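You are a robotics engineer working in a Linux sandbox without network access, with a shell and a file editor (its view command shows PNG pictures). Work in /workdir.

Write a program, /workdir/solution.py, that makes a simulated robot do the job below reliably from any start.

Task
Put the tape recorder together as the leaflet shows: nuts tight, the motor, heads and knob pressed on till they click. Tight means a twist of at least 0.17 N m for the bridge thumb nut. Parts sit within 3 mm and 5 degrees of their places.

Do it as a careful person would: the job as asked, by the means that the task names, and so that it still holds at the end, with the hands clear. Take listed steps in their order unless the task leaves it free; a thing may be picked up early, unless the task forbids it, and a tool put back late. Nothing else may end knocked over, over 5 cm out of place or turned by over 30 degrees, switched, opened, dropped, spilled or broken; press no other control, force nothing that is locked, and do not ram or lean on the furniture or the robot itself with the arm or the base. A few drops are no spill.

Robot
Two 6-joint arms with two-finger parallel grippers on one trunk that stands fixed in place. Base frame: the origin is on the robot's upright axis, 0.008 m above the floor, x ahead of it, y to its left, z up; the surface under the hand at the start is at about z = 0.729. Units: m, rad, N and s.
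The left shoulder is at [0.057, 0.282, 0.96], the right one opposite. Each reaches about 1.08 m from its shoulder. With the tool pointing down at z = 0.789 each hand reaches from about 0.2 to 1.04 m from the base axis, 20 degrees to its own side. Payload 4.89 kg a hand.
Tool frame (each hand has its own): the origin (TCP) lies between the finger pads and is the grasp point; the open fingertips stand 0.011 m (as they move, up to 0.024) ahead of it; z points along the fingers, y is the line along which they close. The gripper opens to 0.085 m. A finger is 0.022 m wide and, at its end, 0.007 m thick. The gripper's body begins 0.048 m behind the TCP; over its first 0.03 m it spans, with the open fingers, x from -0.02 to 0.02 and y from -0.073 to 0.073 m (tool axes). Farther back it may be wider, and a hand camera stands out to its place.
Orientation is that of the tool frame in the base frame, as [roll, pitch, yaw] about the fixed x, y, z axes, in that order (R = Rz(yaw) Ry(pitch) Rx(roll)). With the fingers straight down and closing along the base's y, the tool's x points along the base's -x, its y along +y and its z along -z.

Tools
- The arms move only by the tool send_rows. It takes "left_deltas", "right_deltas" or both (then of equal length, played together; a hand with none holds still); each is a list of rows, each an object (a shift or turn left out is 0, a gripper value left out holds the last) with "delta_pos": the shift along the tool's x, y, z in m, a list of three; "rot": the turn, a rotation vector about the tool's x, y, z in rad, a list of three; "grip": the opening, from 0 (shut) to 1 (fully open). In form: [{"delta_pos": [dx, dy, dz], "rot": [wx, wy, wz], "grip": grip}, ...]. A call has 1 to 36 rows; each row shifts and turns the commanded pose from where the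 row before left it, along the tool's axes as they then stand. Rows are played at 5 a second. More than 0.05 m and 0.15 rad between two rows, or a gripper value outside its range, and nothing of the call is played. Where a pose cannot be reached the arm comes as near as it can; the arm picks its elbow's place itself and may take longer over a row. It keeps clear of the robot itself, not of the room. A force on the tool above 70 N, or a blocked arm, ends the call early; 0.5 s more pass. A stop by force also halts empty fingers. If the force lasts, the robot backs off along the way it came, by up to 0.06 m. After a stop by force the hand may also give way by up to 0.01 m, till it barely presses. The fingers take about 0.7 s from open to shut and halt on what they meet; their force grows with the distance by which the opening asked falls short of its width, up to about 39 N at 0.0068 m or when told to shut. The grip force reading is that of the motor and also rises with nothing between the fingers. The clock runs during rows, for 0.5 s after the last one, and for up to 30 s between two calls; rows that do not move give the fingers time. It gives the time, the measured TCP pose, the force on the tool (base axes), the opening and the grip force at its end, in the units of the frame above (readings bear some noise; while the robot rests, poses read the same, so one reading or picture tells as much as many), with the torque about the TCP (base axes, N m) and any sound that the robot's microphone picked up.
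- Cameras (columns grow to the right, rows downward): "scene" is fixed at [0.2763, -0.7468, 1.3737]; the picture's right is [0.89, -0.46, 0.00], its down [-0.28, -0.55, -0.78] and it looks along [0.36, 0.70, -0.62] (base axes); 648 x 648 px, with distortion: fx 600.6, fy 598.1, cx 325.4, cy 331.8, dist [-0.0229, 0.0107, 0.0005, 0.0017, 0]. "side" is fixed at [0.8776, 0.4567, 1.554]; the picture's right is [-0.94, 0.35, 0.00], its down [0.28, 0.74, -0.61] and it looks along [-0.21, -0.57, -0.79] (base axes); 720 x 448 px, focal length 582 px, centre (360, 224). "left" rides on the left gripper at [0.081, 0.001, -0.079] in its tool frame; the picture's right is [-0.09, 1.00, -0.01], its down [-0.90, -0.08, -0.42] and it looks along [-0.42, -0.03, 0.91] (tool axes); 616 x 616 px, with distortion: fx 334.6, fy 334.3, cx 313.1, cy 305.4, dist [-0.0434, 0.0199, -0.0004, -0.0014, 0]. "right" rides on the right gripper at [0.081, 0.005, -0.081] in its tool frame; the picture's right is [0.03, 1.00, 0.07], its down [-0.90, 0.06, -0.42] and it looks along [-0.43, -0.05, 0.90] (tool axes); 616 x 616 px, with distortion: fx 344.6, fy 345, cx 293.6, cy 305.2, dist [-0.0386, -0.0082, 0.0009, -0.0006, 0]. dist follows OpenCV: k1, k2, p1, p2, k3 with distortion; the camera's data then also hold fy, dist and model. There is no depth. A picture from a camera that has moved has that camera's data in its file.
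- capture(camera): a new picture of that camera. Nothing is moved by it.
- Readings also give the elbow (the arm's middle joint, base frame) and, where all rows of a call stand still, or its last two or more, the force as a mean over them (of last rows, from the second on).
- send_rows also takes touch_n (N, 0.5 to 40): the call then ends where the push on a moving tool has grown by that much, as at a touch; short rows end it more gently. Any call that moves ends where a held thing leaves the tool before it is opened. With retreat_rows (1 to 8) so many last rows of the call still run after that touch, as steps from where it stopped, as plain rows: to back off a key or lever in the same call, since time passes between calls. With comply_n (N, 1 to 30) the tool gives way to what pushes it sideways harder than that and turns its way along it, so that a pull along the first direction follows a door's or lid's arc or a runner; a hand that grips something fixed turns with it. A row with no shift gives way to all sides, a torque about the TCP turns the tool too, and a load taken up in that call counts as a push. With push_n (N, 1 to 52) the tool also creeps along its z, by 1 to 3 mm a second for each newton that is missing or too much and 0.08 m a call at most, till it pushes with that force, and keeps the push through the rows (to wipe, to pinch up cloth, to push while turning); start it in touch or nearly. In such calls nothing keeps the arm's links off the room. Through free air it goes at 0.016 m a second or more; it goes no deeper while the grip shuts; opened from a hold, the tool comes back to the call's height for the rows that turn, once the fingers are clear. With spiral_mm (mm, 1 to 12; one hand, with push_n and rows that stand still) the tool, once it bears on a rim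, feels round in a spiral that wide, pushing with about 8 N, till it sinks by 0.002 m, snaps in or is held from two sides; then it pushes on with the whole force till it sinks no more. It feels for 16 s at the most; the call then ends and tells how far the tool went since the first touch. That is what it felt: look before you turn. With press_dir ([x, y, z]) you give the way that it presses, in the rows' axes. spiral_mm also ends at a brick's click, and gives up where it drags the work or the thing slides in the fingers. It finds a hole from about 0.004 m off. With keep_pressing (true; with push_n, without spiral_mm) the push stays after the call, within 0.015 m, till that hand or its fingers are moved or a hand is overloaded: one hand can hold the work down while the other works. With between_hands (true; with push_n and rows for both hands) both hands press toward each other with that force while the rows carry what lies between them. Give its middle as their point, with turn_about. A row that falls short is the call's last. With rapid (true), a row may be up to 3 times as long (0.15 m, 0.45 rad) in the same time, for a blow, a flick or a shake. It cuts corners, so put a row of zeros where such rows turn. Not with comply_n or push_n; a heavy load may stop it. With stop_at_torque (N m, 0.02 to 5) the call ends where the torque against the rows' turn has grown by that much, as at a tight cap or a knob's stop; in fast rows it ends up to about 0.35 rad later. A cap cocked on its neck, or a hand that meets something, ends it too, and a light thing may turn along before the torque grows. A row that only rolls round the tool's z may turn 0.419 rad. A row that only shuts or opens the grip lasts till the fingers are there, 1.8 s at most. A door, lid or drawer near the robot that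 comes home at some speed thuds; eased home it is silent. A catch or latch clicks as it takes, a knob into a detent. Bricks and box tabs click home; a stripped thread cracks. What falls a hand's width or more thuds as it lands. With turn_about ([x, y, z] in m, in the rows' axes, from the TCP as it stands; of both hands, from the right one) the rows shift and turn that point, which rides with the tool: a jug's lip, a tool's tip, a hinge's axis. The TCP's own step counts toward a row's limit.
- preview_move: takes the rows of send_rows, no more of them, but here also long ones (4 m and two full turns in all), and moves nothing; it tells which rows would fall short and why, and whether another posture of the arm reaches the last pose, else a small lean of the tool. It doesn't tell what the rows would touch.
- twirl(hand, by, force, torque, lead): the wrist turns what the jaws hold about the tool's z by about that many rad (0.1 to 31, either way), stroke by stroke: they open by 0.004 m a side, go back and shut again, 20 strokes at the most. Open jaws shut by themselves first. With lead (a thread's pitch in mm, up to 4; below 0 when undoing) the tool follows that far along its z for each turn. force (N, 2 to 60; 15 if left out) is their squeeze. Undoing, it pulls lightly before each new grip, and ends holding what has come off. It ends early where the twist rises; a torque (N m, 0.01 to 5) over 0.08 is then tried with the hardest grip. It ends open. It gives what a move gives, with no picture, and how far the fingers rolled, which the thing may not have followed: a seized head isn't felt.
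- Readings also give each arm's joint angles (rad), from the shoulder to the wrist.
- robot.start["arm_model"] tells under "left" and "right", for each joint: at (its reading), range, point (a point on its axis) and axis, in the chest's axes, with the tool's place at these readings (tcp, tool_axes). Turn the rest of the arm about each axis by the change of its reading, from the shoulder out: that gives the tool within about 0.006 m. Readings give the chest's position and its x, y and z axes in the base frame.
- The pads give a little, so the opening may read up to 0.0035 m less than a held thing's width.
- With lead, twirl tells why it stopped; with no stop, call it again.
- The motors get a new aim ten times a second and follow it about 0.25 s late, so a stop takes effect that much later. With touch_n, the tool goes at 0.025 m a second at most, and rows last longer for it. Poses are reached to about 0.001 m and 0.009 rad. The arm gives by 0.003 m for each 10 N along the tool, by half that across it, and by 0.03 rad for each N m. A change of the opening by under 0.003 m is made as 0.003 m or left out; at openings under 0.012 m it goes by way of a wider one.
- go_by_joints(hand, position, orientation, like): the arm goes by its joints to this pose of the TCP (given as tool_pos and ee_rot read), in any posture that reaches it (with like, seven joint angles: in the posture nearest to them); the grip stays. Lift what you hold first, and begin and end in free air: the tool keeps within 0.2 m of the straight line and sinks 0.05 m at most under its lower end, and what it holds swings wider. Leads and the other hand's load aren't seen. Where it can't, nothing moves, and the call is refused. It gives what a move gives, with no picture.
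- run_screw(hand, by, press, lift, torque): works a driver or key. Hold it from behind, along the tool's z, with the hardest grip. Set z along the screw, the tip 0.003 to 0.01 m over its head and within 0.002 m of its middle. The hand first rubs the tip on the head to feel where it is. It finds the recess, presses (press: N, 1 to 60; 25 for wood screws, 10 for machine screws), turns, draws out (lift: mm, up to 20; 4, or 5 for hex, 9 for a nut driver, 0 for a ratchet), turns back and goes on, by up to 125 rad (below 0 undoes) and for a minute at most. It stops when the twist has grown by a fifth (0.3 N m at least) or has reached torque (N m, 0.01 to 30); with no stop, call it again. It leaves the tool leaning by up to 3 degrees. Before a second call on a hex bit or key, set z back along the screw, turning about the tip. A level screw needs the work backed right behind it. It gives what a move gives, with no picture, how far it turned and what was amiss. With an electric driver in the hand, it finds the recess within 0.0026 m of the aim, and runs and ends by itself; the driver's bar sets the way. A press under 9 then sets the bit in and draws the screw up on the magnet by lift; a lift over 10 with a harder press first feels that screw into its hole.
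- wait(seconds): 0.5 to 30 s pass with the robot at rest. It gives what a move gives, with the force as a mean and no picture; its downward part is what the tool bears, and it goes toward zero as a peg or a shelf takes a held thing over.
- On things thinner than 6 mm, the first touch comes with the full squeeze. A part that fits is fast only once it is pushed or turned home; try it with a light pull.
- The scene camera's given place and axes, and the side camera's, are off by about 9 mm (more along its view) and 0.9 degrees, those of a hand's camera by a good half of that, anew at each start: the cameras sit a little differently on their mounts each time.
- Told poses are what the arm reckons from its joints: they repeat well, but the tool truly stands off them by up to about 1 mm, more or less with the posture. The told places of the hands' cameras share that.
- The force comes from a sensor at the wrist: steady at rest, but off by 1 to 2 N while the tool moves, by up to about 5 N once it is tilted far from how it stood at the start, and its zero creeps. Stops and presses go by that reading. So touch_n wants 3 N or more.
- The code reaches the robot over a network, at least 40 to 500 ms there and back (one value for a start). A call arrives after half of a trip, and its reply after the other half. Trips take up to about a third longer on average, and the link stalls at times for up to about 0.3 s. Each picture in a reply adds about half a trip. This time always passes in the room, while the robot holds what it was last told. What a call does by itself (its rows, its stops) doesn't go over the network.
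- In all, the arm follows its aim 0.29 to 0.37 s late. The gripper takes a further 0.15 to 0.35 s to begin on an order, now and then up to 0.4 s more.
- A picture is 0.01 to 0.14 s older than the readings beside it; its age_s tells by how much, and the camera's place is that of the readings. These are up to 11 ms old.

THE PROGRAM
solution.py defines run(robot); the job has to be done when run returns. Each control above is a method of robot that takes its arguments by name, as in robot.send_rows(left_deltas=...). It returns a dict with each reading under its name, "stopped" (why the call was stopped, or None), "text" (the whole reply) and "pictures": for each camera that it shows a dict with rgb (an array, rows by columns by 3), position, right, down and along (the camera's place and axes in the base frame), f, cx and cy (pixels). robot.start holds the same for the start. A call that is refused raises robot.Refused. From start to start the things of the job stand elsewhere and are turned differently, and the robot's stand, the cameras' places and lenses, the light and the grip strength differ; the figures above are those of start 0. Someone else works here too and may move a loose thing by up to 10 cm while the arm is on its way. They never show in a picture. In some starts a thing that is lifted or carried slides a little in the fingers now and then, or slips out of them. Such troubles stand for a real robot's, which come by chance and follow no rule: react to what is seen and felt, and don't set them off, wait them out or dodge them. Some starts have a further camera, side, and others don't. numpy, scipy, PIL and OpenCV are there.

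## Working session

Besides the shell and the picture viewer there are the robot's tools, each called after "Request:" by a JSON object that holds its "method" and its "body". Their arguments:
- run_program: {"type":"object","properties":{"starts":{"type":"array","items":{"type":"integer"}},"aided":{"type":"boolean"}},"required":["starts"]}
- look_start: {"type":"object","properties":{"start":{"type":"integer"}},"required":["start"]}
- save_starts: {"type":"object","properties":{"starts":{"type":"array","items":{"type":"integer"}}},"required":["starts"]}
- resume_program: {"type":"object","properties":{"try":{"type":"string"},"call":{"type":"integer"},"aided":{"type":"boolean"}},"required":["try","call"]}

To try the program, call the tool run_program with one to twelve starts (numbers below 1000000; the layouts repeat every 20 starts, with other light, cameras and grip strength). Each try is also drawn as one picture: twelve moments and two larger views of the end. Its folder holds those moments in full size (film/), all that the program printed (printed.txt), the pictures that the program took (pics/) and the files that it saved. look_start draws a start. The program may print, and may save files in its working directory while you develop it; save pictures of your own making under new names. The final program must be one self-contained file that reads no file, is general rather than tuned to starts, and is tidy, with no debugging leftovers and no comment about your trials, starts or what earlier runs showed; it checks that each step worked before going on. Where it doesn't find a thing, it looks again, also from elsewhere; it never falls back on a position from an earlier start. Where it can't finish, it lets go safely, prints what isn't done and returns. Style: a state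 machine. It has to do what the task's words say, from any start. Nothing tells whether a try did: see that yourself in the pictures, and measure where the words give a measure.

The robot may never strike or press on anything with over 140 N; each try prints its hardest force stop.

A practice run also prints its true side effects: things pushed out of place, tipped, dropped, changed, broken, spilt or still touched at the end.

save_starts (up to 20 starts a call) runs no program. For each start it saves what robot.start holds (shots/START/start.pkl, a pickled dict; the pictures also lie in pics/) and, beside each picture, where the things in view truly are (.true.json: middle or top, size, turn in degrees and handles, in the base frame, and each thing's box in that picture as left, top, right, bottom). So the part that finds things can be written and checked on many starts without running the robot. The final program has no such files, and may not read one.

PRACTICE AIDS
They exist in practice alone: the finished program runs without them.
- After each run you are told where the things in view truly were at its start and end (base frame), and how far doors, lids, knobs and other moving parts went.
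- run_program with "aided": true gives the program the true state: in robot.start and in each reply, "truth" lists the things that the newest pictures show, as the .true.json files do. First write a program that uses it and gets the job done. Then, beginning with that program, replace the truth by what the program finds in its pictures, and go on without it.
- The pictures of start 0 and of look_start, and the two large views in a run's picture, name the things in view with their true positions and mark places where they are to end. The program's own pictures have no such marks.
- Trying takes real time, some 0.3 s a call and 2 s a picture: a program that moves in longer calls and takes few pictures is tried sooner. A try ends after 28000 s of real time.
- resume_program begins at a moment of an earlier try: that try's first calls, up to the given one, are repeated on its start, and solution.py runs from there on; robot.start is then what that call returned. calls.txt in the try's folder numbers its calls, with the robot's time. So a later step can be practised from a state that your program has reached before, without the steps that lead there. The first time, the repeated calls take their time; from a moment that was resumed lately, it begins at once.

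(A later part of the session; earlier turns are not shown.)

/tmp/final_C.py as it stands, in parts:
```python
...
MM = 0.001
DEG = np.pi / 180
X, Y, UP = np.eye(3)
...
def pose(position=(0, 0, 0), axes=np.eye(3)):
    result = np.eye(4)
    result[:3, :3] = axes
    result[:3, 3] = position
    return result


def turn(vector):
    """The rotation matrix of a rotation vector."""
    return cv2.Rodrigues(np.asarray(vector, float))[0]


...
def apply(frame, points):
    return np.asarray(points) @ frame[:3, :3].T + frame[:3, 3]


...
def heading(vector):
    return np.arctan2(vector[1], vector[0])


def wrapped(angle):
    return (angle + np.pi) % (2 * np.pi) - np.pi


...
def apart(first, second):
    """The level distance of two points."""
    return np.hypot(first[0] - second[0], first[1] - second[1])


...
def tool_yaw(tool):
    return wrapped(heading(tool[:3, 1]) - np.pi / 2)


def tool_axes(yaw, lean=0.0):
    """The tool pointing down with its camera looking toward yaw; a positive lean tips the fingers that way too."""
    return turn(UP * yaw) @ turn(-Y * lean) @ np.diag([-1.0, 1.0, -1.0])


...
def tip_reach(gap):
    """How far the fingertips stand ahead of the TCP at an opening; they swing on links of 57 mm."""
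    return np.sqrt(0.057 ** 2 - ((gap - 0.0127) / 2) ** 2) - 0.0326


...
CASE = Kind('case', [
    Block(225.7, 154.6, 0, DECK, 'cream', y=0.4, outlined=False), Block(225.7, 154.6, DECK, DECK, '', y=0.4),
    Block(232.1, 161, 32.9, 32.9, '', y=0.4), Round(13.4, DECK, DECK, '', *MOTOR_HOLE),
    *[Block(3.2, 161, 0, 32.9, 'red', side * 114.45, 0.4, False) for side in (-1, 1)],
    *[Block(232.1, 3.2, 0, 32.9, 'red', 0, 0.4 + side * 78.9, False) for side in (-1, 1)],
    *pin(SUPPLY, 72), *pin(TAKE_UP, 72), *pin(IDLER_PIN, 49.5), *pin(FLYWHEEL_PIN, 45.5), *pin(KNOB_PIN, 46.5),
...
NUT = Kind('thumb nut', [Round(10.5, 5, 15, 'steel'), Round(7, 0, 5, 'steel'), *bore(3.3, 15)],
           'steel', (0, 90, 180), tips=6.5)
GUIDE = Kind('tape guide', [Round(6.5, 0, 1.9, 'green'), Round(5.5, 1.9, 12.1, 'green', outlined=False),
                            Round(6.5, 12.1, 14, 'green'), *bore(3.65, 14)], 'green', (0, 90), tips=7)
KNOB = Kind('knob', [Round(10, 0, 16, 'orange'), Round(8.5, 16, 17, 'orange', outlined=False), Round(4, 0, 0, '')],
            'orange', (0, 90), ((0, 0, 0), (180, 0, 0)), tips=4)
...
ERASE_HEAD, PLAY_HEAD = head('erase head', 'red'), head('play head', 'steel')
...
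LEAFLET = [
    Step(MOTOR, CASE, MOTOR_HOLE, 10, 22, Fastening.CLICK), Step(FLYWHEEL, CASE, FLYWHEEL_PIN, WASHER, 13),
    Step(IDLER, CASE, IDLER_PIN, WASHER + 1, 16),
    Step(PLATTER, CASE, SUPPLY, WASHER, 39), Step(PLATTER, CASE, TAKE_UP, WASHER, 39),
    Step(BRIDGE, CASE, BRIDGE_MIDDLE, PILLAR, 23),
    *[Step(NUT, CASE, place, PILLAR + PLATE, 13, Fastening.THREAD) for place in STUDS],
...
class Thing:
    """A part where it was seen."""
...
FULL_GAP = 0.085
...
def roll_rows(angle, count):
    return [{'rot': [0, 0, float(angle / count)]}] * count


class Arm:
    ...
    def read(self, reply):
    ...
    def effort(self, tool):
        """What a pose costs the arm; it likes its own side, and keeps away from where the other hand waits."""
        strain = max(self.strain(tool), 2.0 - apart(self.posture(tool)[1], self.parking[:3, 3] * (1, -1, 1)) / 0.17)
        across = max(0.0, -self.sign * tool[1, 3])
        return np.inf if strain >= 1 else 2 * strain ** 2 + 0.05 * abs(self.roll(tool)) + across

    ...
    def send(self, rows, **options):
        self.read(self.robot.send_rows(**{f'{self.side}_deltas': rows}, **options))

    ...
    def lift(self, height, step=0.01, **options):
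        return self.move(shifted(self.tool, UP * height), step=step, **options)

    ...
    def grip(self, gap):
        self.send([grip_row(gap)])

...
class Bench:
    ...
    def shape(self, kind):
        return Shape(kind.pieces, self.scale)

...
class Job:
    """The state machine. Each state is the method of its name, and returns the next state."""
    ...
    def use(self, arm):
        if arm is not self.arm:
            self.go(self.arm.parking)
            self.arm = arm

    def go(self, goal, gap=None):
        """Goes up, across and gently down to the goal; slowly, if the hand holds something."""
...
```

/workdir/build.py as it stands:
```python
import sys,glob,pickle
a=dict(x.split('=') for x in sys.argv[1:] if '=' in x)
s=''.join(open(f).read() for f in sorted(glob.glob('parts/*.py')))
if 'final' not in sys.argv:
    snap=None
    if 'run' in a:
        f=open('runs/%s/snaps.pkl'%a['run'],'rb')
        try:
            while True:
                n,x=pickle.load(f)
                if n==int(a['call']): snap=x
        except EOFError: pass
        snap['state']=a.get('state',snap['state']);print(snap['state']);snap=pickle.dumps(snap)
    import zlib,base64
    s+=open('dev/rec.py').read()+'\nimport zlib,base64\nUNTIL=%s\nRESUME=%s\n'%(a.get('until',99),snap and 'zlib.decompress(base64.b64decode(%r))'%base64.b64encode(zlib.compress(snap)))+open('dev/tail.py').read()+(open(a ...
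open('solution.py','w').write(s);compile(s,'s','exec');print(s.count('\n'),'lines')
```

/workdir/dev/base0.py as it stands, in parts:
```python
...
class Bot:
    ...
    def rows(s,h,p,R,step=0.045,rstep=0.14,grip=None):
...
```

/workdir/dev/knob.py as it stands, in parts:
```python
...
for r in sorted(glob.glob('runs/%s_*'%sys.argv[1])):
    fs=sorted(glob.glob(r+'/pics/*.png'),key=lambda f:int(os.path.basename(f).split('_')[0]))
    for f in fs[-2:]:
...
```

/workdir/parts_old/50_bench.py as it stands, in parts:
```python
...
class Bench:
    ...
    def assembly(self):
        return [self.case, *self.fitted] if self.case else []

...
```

View /workdir/v/a.png

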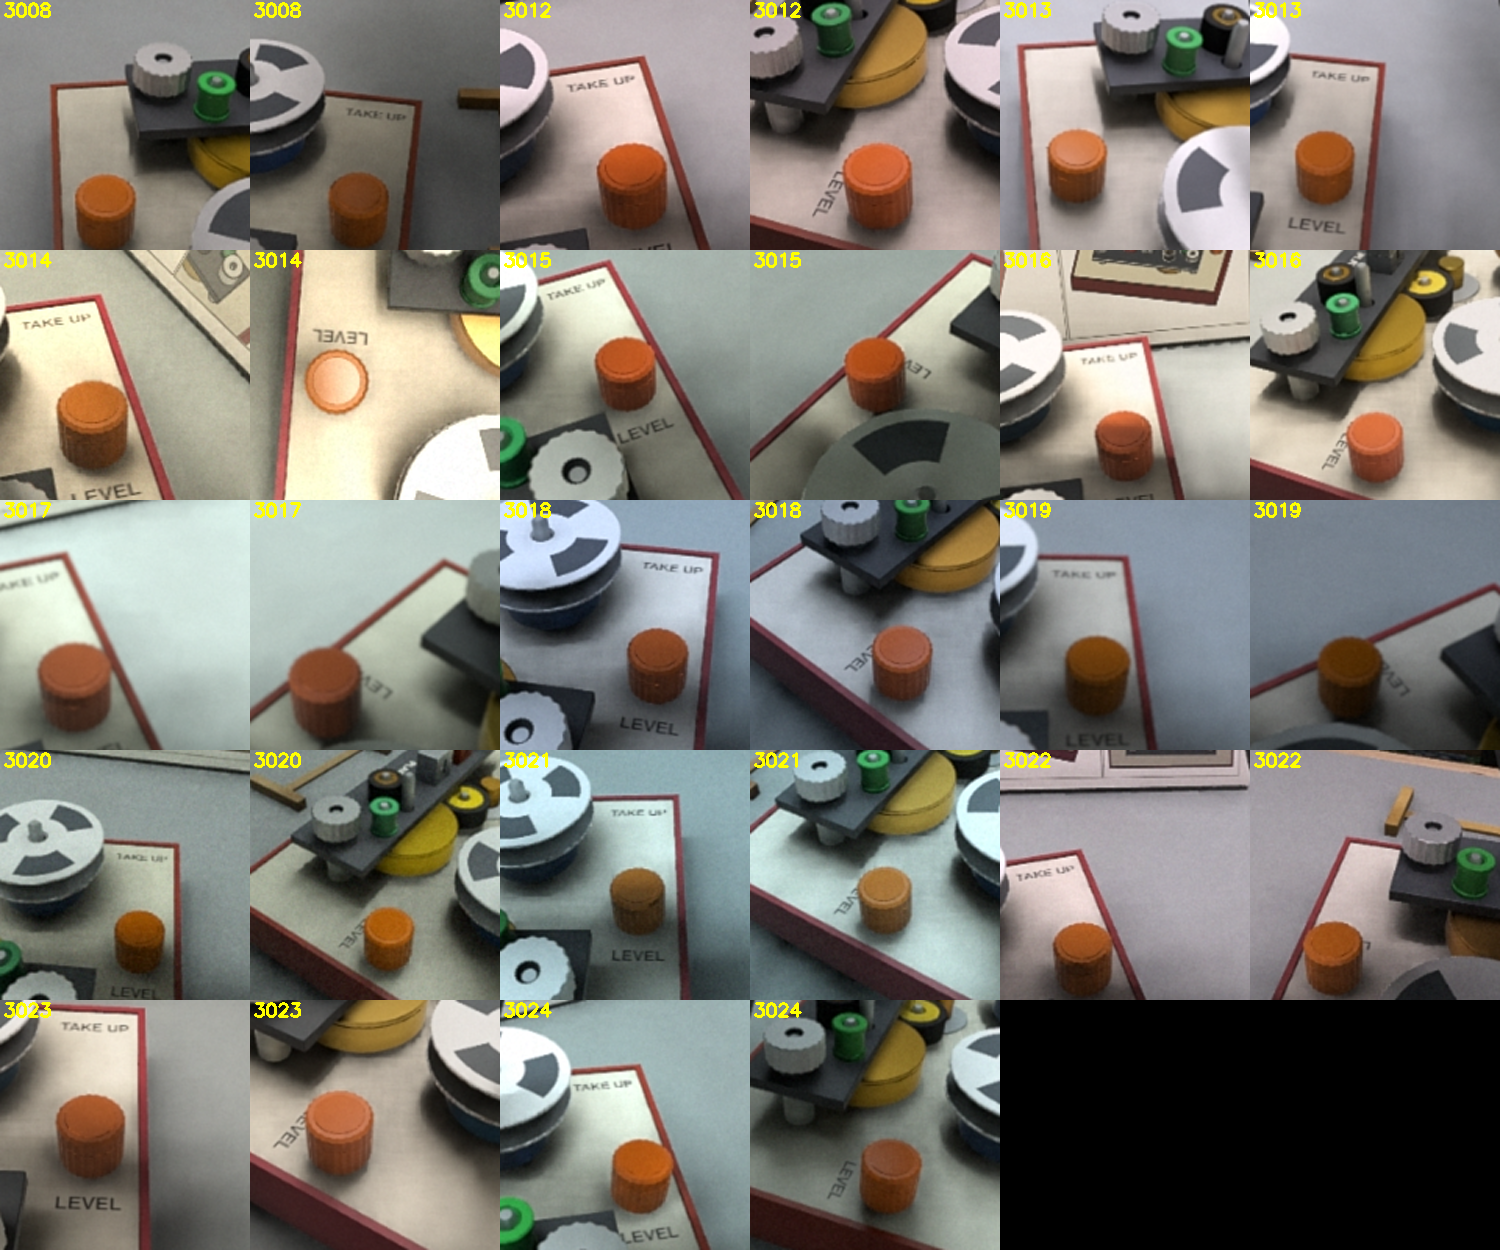

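```bash
cd /workdir; cat > dev/probe.py <<'E'


def run(robot):
    j=Job(robot);b=j.bench
    def truth(): return [t for c in ('left','right','scene') for t in robot.capture(camera=c).get('truth') or []]
    j.go(pose((.62,-.05,1.08),tool_axes(0)),FULL_GAP)
    t=next(t for t in truth() if 'case' in t['name']);s=b.scale=t['size'][0]/.232
    C=pose(np.array(t['centre'])-UP*36*s*MM,turn(UP*t['yaw']*DEG));b.level=C[2,3];b.assembly=[Thing(CASE,b.shape(CASE),C)]
    for st in LEAFLET: b.assembly.append(Thing(st.kind,b.shape(st.kind),b.seat(st)))
    def yaw_at(p):
        return [t['yaw'] for t in robot.capture(camera=j.arm.side).get('truth') or [] if 'nut' in t['name'] and apart(t['centre'],p)<.01]
    for st in LEAFLET:
        seat=b.seat(st)
        if st.kind is NUT:
            w=21*s*MM;place=apply(seat,UP*(7.5*s*MM+tip_reach(w)));pins=[b.seat(x)[:3,3]-place for x in LEAFLET if x.kind is GUIDE]
            tools=[pose(place,tool_axes(heading(min(pins,key=np.linalg.norm))+f)) for f in(0,np.pi)]
        elif st.kind in(KNOB,ERASE_HEAD,PLAY_HEAD):
            w=(20 if st.kind is KNOB else 13)*s*MM;place=apply(seat,UP*(8*s*MM+tip_reach(w)))
            tools=[pose(place,tool_axes(heading(C[:3,0])+f+(np.pi/2 if st.kind is KNOB else 0))) for f in(0,np.pi)]
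        else: continue
        arm,tool=min(itertools.product(j.arms,tools),key=lambda c:c[0].effort(c[1])+.3*(c[0] is not j.arm));j.use(arm)
        j.go(tool,w+.007)
        if st.kind is NUT:
            y0=yaw_at(place);arm.grip(0);k=arm.side+'_wrist_torque';t0=robot.wait(seconds=.5)[k][2]
            arm.send(roll_rows(.3,36),stop_at_torque=.2);stop=arm.stopped[:60];turned=wrapped(tool_yaw(tool)-tool_yaw(arm.tool))/DEG;arm.grip(w+.007)
            print('nut yaw',y0,'>',yaw_at(place),'hand turned %.1f'%turned,stop)
        else:
            arm.grip(0);arm.read(robot.wait(seconds=.5));f0,z0=arm.force[2],arm.tool[2,3]
            arm.send([{'delta_pos':[0,0,-.001]}]*8,touch_n=4)
            print(st.kind.name,'gap %.1f rose %.1f mm'%(arm.gap*1000,(arm.tool[2,3]-z0)*1000),arm.stopped[:70] or 'NO RESISTANCE');arm.grip(w+.007)
        arm.lift(.04)
    j.go(j.arm.parking,FULL_GAP)
E
cat /tmp/final_C.py dev/probe.py > solution.py; python - <<'E'
import cv2,numpy as np,glob,os
W={3012:[627,735],3014:[780],3015:[287],3017:[117,380],3018:[227],3019:[203],3023:[835],3024:[288]};rows=[]
for n,cs in W.items():
    r=glob.glob('runs/04[12]_start%d'%n)[0];fs=sorted(glob.glob(r+'/pics/*.png'),key=lambda f:int(os.path.basename(f).split('_')[0]));ids=[int(os.path.basename(f).split('_')[0]) for f in fs]
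    for c in cs:
        k=ids.index(c);row=[]
        for f,i in zip(fs[k-3:k+1],ids[k-3:k+1]):
            im=cv2.imread(f);h,w=im.shape[:2];q=int(h*.3);im=cv2.resize(im[h//2-q+30:h//2+q+30,w//2-q:w//2+q],(190,190),interpolation=cv2.INTER_AREA);cv2.putText(im,'%d/%d'%(n,i),(3,14),0,.5,(0,0,255),2);row.append(im)
        rows.append(np.hstack(row+[np.zeros((190,10,3),np.uint8)]))
cv2.imwrite('v/a.png',np.vstack([np.hstack(rows[k:k+2]) for k in range(0,10,2)]))
E
```

```text
(no output)
```

View /workdir/v/a.png

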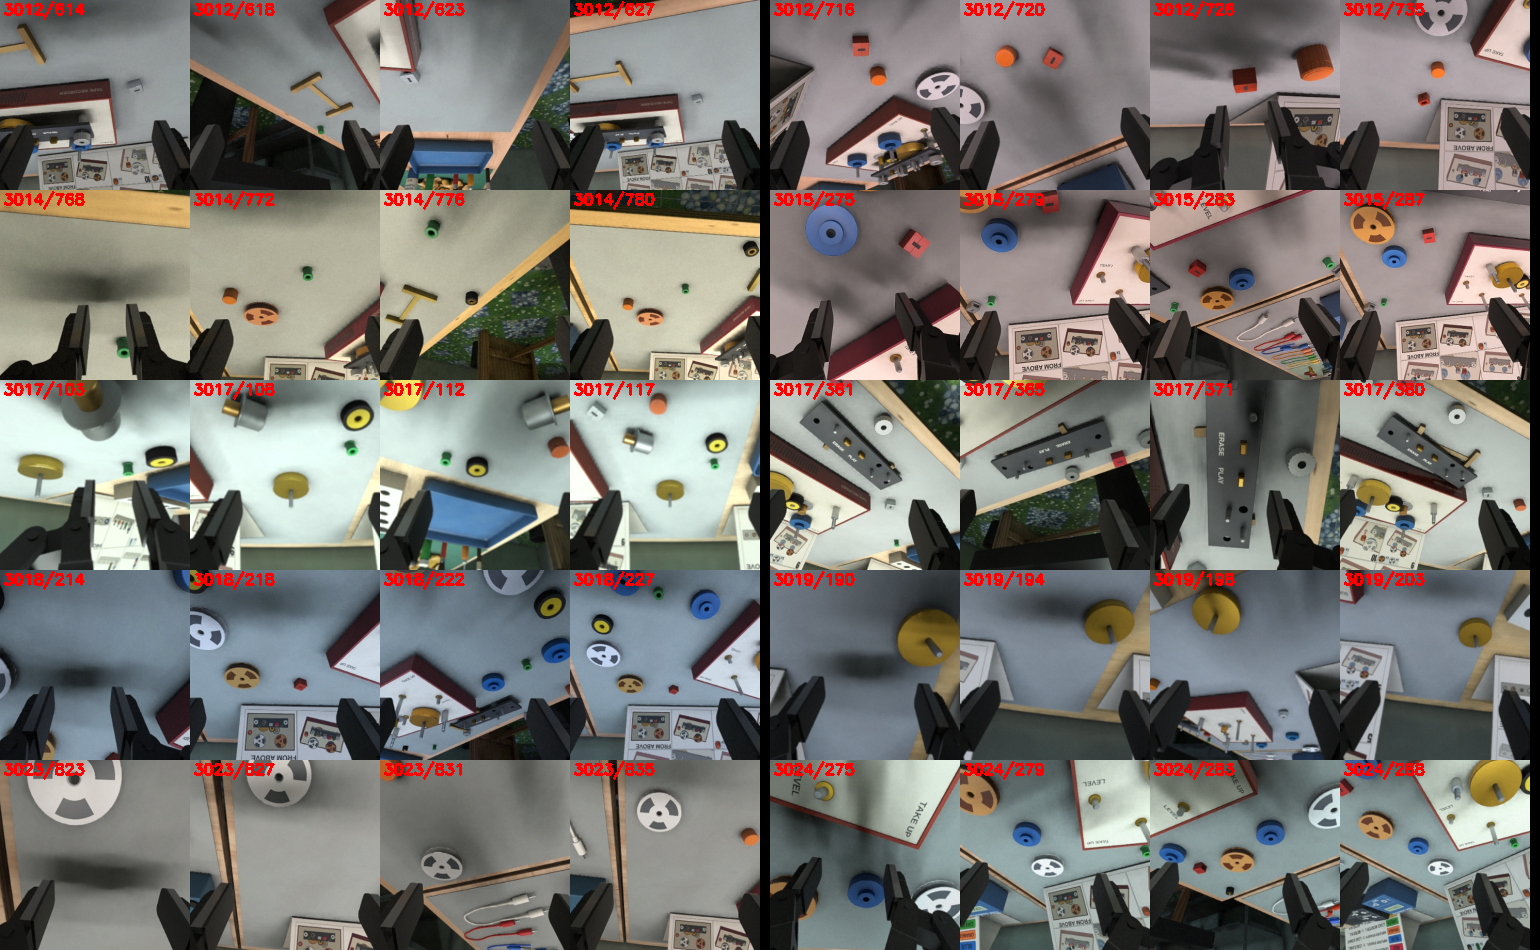

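Request:
{"method": "resume_program", "body": {"try": "042_start3022", "call": 895, "aided": true}}

```text
start 3022: the program ran to its end; ended at 2102 s after 51 calls; force stops 0; side effects: none; picture: runs/043_start3022/film.png
truly, at the start (base frame, m): tape recorder case middle [0.653, 0.117, 0.774], turned -75.0 degrees; capstan flywheel middle [0.727, 0.399, 0.759], turned 121.0 degrees; idler wheel middle [0.636, -0.242, 0.745], turned -154.0 degrees; reel platter middle [0.657, 0.375, 0.748], turned -166.0 degrees; reel platter middle [0.518, -0.117, 0.748], turned 172.0 degrees; head bridge middle [0.508, 0.011, 0.758], turned -74.0 degrees; pinch roller middle [0.634, 0.254, 0.745], turned 23.0 degrees; tape guide middle [0.604, -0.27, 0.746], turned 166.0 degrees; tape guide middle [0.611, 0.309, 0.746], turned -52.0 degrees; full tape reel middle [0.812, 0.063, 0.745], turned 0.0 degrees; empty tape reel middle [0.789, -0.081, 0.745], turned 62.0 degrees; tape motor middle [0.726, 0.311, 0.754], turned 40.0 degrees; bridge thumb nut middle [0.458, -0.025, 0.746], turned -31.0 degrees; bridge thumb nut middle [0.667, -0.094, 0.746], turned -37.0 degrees; erase head middle [0.514, -0.207, 0.745], turned 147.0 degrees; play head middle [0.725, -0.234, 0.745], turned 4.0 degrees
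truly, at the end (base frame, m): tape recorder case middle [0.652, 0.116, 0.774], turned -75.0 degrees; capstan flywheel middle [0.636, 0.078, 0.792], turned 59.0 degrees; idler wheel middle [0.639, 0.119, 0.778], turned -68.0 degrees; reel platter middle [0.678, 0.173, 0.78], turned -160.0 degrees; reel platter middle [0.704, 0.08, 0.78], turned 168.0 degrees; head bridge middle [0.616, 0.107, 0.799], turned -75.0 degrees; pinch roller middle [0.623, 0.075, 0.8], turned 85.0 degrees; tape guide middle [0.642, 0.058, 0.8], turned -136.0 degrees; tape guide middle [0.615, 0.158, 0.8], turned -143.0 degrees; full tape reel middle [0.678, 0.173, 0.795], turned 5.0 degrees; empty tape reel middle [0.703, 0.081, 0.795], turned 77.0 degrees; tape motor middle [0.641, 0.141, 0.766], turned -16.0 degrees; bridge thumb nut middle [0.596, 0.173, 0.801], turned 146.0 degrees; bridge thumb nut middle [0.633, 0.039, 0.801], turned -159.0 degrees; erase head middle [0.616, 0.135, 0.802], turned 105.0 degrees; play head middle [0.623, 0.109, 0.802], turned -75.0 degrees
nut yaw [147.0] > [146.0] hand turned 9.3 stopped in row 22 (right hand): the torque grew by the amoun
nut yaw [-158.0] > [-159.0] hand turned 0.7 stopped in row 4 (right hand): the torque grew by the amount
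play head gap 12.4 rose 0.0 mm stopped in row 4 (right hand): the force on the tool changed by as muc
erase head gap 12.4 rose 0.0 mm stopped in row 4 (right hand): the force on the tool changed by as muc
knob gap 18.9 rose 0.0 mm stopped in row 4 (right hand): the force on the tool changed by as muc
```

Request:
{"method": "resume_program", "body": {"try": "042_start3017", "call": 966, "aided": true}}

```text
start 3017: the program ran to its end; ended at 2264 s after 51 calls; force stops 0; side effects: none; picture: runs/044_start3017/film.png
truly, at the start (base frame, m): tape recorder case middle [0.663, 0.036, 0.785], turned -86.0 degrees; capstan flywheel middle [0.738, 0.297, 0.769], turned 89.0 degrees; idler wheel middle [0.607, 0.366, 0.753], turned 175.0 degrees; reel platter middle [0.496, -0.248, 0.756], turned 59.0 degrees; reel platter middle [0.796, -0.214, 0.756], turned 5.0 degrees; head bridge middle [0.507, 0.049, 0.766], turned 88.0 degrees; pinch roller middle [0.557, -0.218, 0.753], turned -154.0 degrees; tape guide middle [0.653, 0.372, 0.754], turned -130.0 degrees; tape guide middle [0.72, -0.264, 0.754], turned 40.0 degrees; full tape reel middle [0.736, -0.173, 0.753], turned -30.0 degrees; empty tape reel middle [0.593, -0.141, 0.753], turned -98.0 degrees; tape motor middle [0.628, 0.305, 0.763], turned 48.0 degrees; bridge thumb nut middle [0.47, -0.087, 0.755], turned -62.0 degrees; bridge thumb nut middle [0.447, 0.034, 0.755], turned 97.0 degrees; erase head middle [0.448, -0.043, 0.753], turned -1.0 degrees; play head middle [0.551, 0.197, 0.753], turned -50.0 degrees
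truly, at the end (base frame, m): tape recorder case middle [0.663, 0.036, 0.785], turned -86.0 degrees; capstan flywheel middle [0.637, -0.003, 0.805], turned 24.0 degrees; idler wheel middle [0.649, 0.042, 0.79], turned 70.0 degrees; reel platter middle [0.711, -0.014, 0.793], turned 83.0 degrees; reel platter middle [0.703, 0.093, 0.793], turned 19.0 degrees; head bridge middle [0.622, 0.033, 0.813], turned -86.0 degrees; pinch roller middle [0.623, -0.003, 0.814], turned -167.0 degrees; tape guide middle [0.631, 0.09, 0.815], turned 117.0 degrees; tape guide middle [0.64, -0.026, 0.815], turned 99.0 degrees; full tape reel middle [0.703, 0.093, 0.809], turned -14.0 degrees; empty tape reel middle [0.711, -0.014, 0.809], turned -114.0 degrees; tape motor middle [0.656, 0.065, 0.777], turned 123.0 degrees; bridge thumb nut middle [0.625, -0.044, 0.816], turned 77.0 degrees; bridge thumb nut middle [0.614, 0.11, 0.816], turned -178.0 degrees; erase head middle [0.628, 0.063, 0.817], turned -86.0 degrees; play head middle [0.63, 0.034, 0.817], turned -86.0 degrees
nut yaw [-178.0] > [-178.0] hand turned 0.2 stopped in row 4 (right hand): the torque grew by the amount
nut yaw [77.0] > [77.0] hand turned -0.1 stopped in row 3 (right hand): the torque grew by the amount
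play head gap 14.1 rose 0.0 mm stopped in row 4 (right hand): the force on the tool changed by as muc
erase head gap 14.1 rose 0.0 mm stopped in row 4 (right hand): the force on the tool changed by as muc
knob gap 21.2 rose 0.0 mm stopped in row 4 (right hand): the force on the tool changed by as muc
```

Request:
{"method": "resume_program", "body": {"try": "041_start3012", "call": 1003, "aided": true}}

```text
start 3012: the program ran to its end; ended at 2098 s after 51 calls; force stops 0; side effects: none; picture: runs/045_start3012/film.png
truly, at the start (base frame, m): tape recorder case middle [0.715, -0.001, 0.777], turned -99.0 degrees; capstan flywheel middle [0.693, 0.318, 0.762], turned -12.0 degrees; idler wheel middle [0.697, 0.208, 0.747], turned -155.0 degrees; reel platter middle [0.593, -0.18, 0.75], turned 106.0 degrees; reel platter middle [0.84, 0.154, 0.75], turned 8.0 degrees; head bridge middle [0.573, -0.039, 0.76], turned 90.0 degrees; pinch roller middle [0.509, -0.304, 0.747], turned 117.0 degrees; tape guide middle [0.627, -0.223, 0.748], turned 78.0 degrees; tape guide middle [0.489, -0.072, 0.748], turned 134.0 degrees; full tape reel middle [0.539, -0.234, 0.747], turned 161.0 degrees; empty tape reel middle [0.739, -0.182, 0.747], turned 123.0 degrees; tape motor middle [0.867, 0.299, 0.756], turned 23.0 degrees; bridge thumb nut middle [0.479, 0.043, 0.747], turned -19.0 degrees; bridge thumb nut middle [0.55, 0.238, 0.748], turned 111.0 degrees; erase head middle [0.868, -0.2, 0.747], turned -64.0 degrees; play head middle [0.834, -0.06, 0.747], turned 85.0 degrees
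truly, at the end (base frame, m): tape recorder case middle [0.715, -0.001, 0.777], turned -99.0 degrees; capstan flywheel middle [0.682, -0.031, 0.797], turned -1.0 degrees; idler wheel middle [0.703, 0.007, 0.783], turned -90.0 degrees; reel platter middle [0.748, -0.058, 0.785], turned 117.0 degrees; reel platter middle [0.765, 0.043, 0.785], turned -12.0 degrees; head bridge middle [0.676, 0.006, 0.804], turned -99.0 degrees; pinch roller middle [0.67, -0.029, 0.806], turned 105.0 degrees; tape guide middle [0.68, -0.053, 0.806], turned 128.0 degrees; tape guide middle [0.698, 0.056, 0.806], turned 58.0 degrees; full tape reel middle [0.765, 0.043, 0.8], turned 172.0 degrees; empty tape reel middle [0.749, -0.059, 0.8], turned 84.0 degrees; tape motor middle [0.715, 0.028, 0.77], turned 3.0 degrees; bridge thumb nut middle [0.662, -0.068, 0.807], turned -2.0 degrees; bridge thumb nut middle [0.685, 0.078, 0.807], turned 50.0 degrees; erase head middle [0.689, 0.033, 0.808], turned -99.0 degrees; play head middle [0.685, 0.004, 0.808], turned -99.0 degrees
nut yaw [50.0] > [50.0] hand turned -0.0 stopped in row 3 (right hand): the torque grew by the amount
nut yaw [-2.0] > [-2.0] hand turned 0.1 stopped in row 3 (right hand): the torque grew by the amount
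play head gap 13.2 rose 0.0 mm stopped in row 4 (right hand): the force on the tool changed by as muc
erase head gap 13.2 rose 0.0 mm stopped in row 4 (right hand): the force on the tool changed by as muc
knob gap 20.4 rose 0.0 mm stopped in row 4 (right hand): the force on the tool changed by as muc
```

```bash
cd /workdir && python build.py final && cmp solution.py runs/042_start3024/solution.py && cmp solution.py runs/041_start3012/solution.py && echo "identical to the tried program" && python -c "import solution; print(solution.run)"; awk 'length>120' solution.py | wc -l; grep -n -i "truth\|pickle\|open(\|imwrite\|debug\|trial\|print(" solution.py
```

```text
2075 lines
identical to the tried program
<function run at 0x7f99edae32e0>
0
2066:            print('Not fitted:', ', '.join(step.kind.name for step in self.steps))
```

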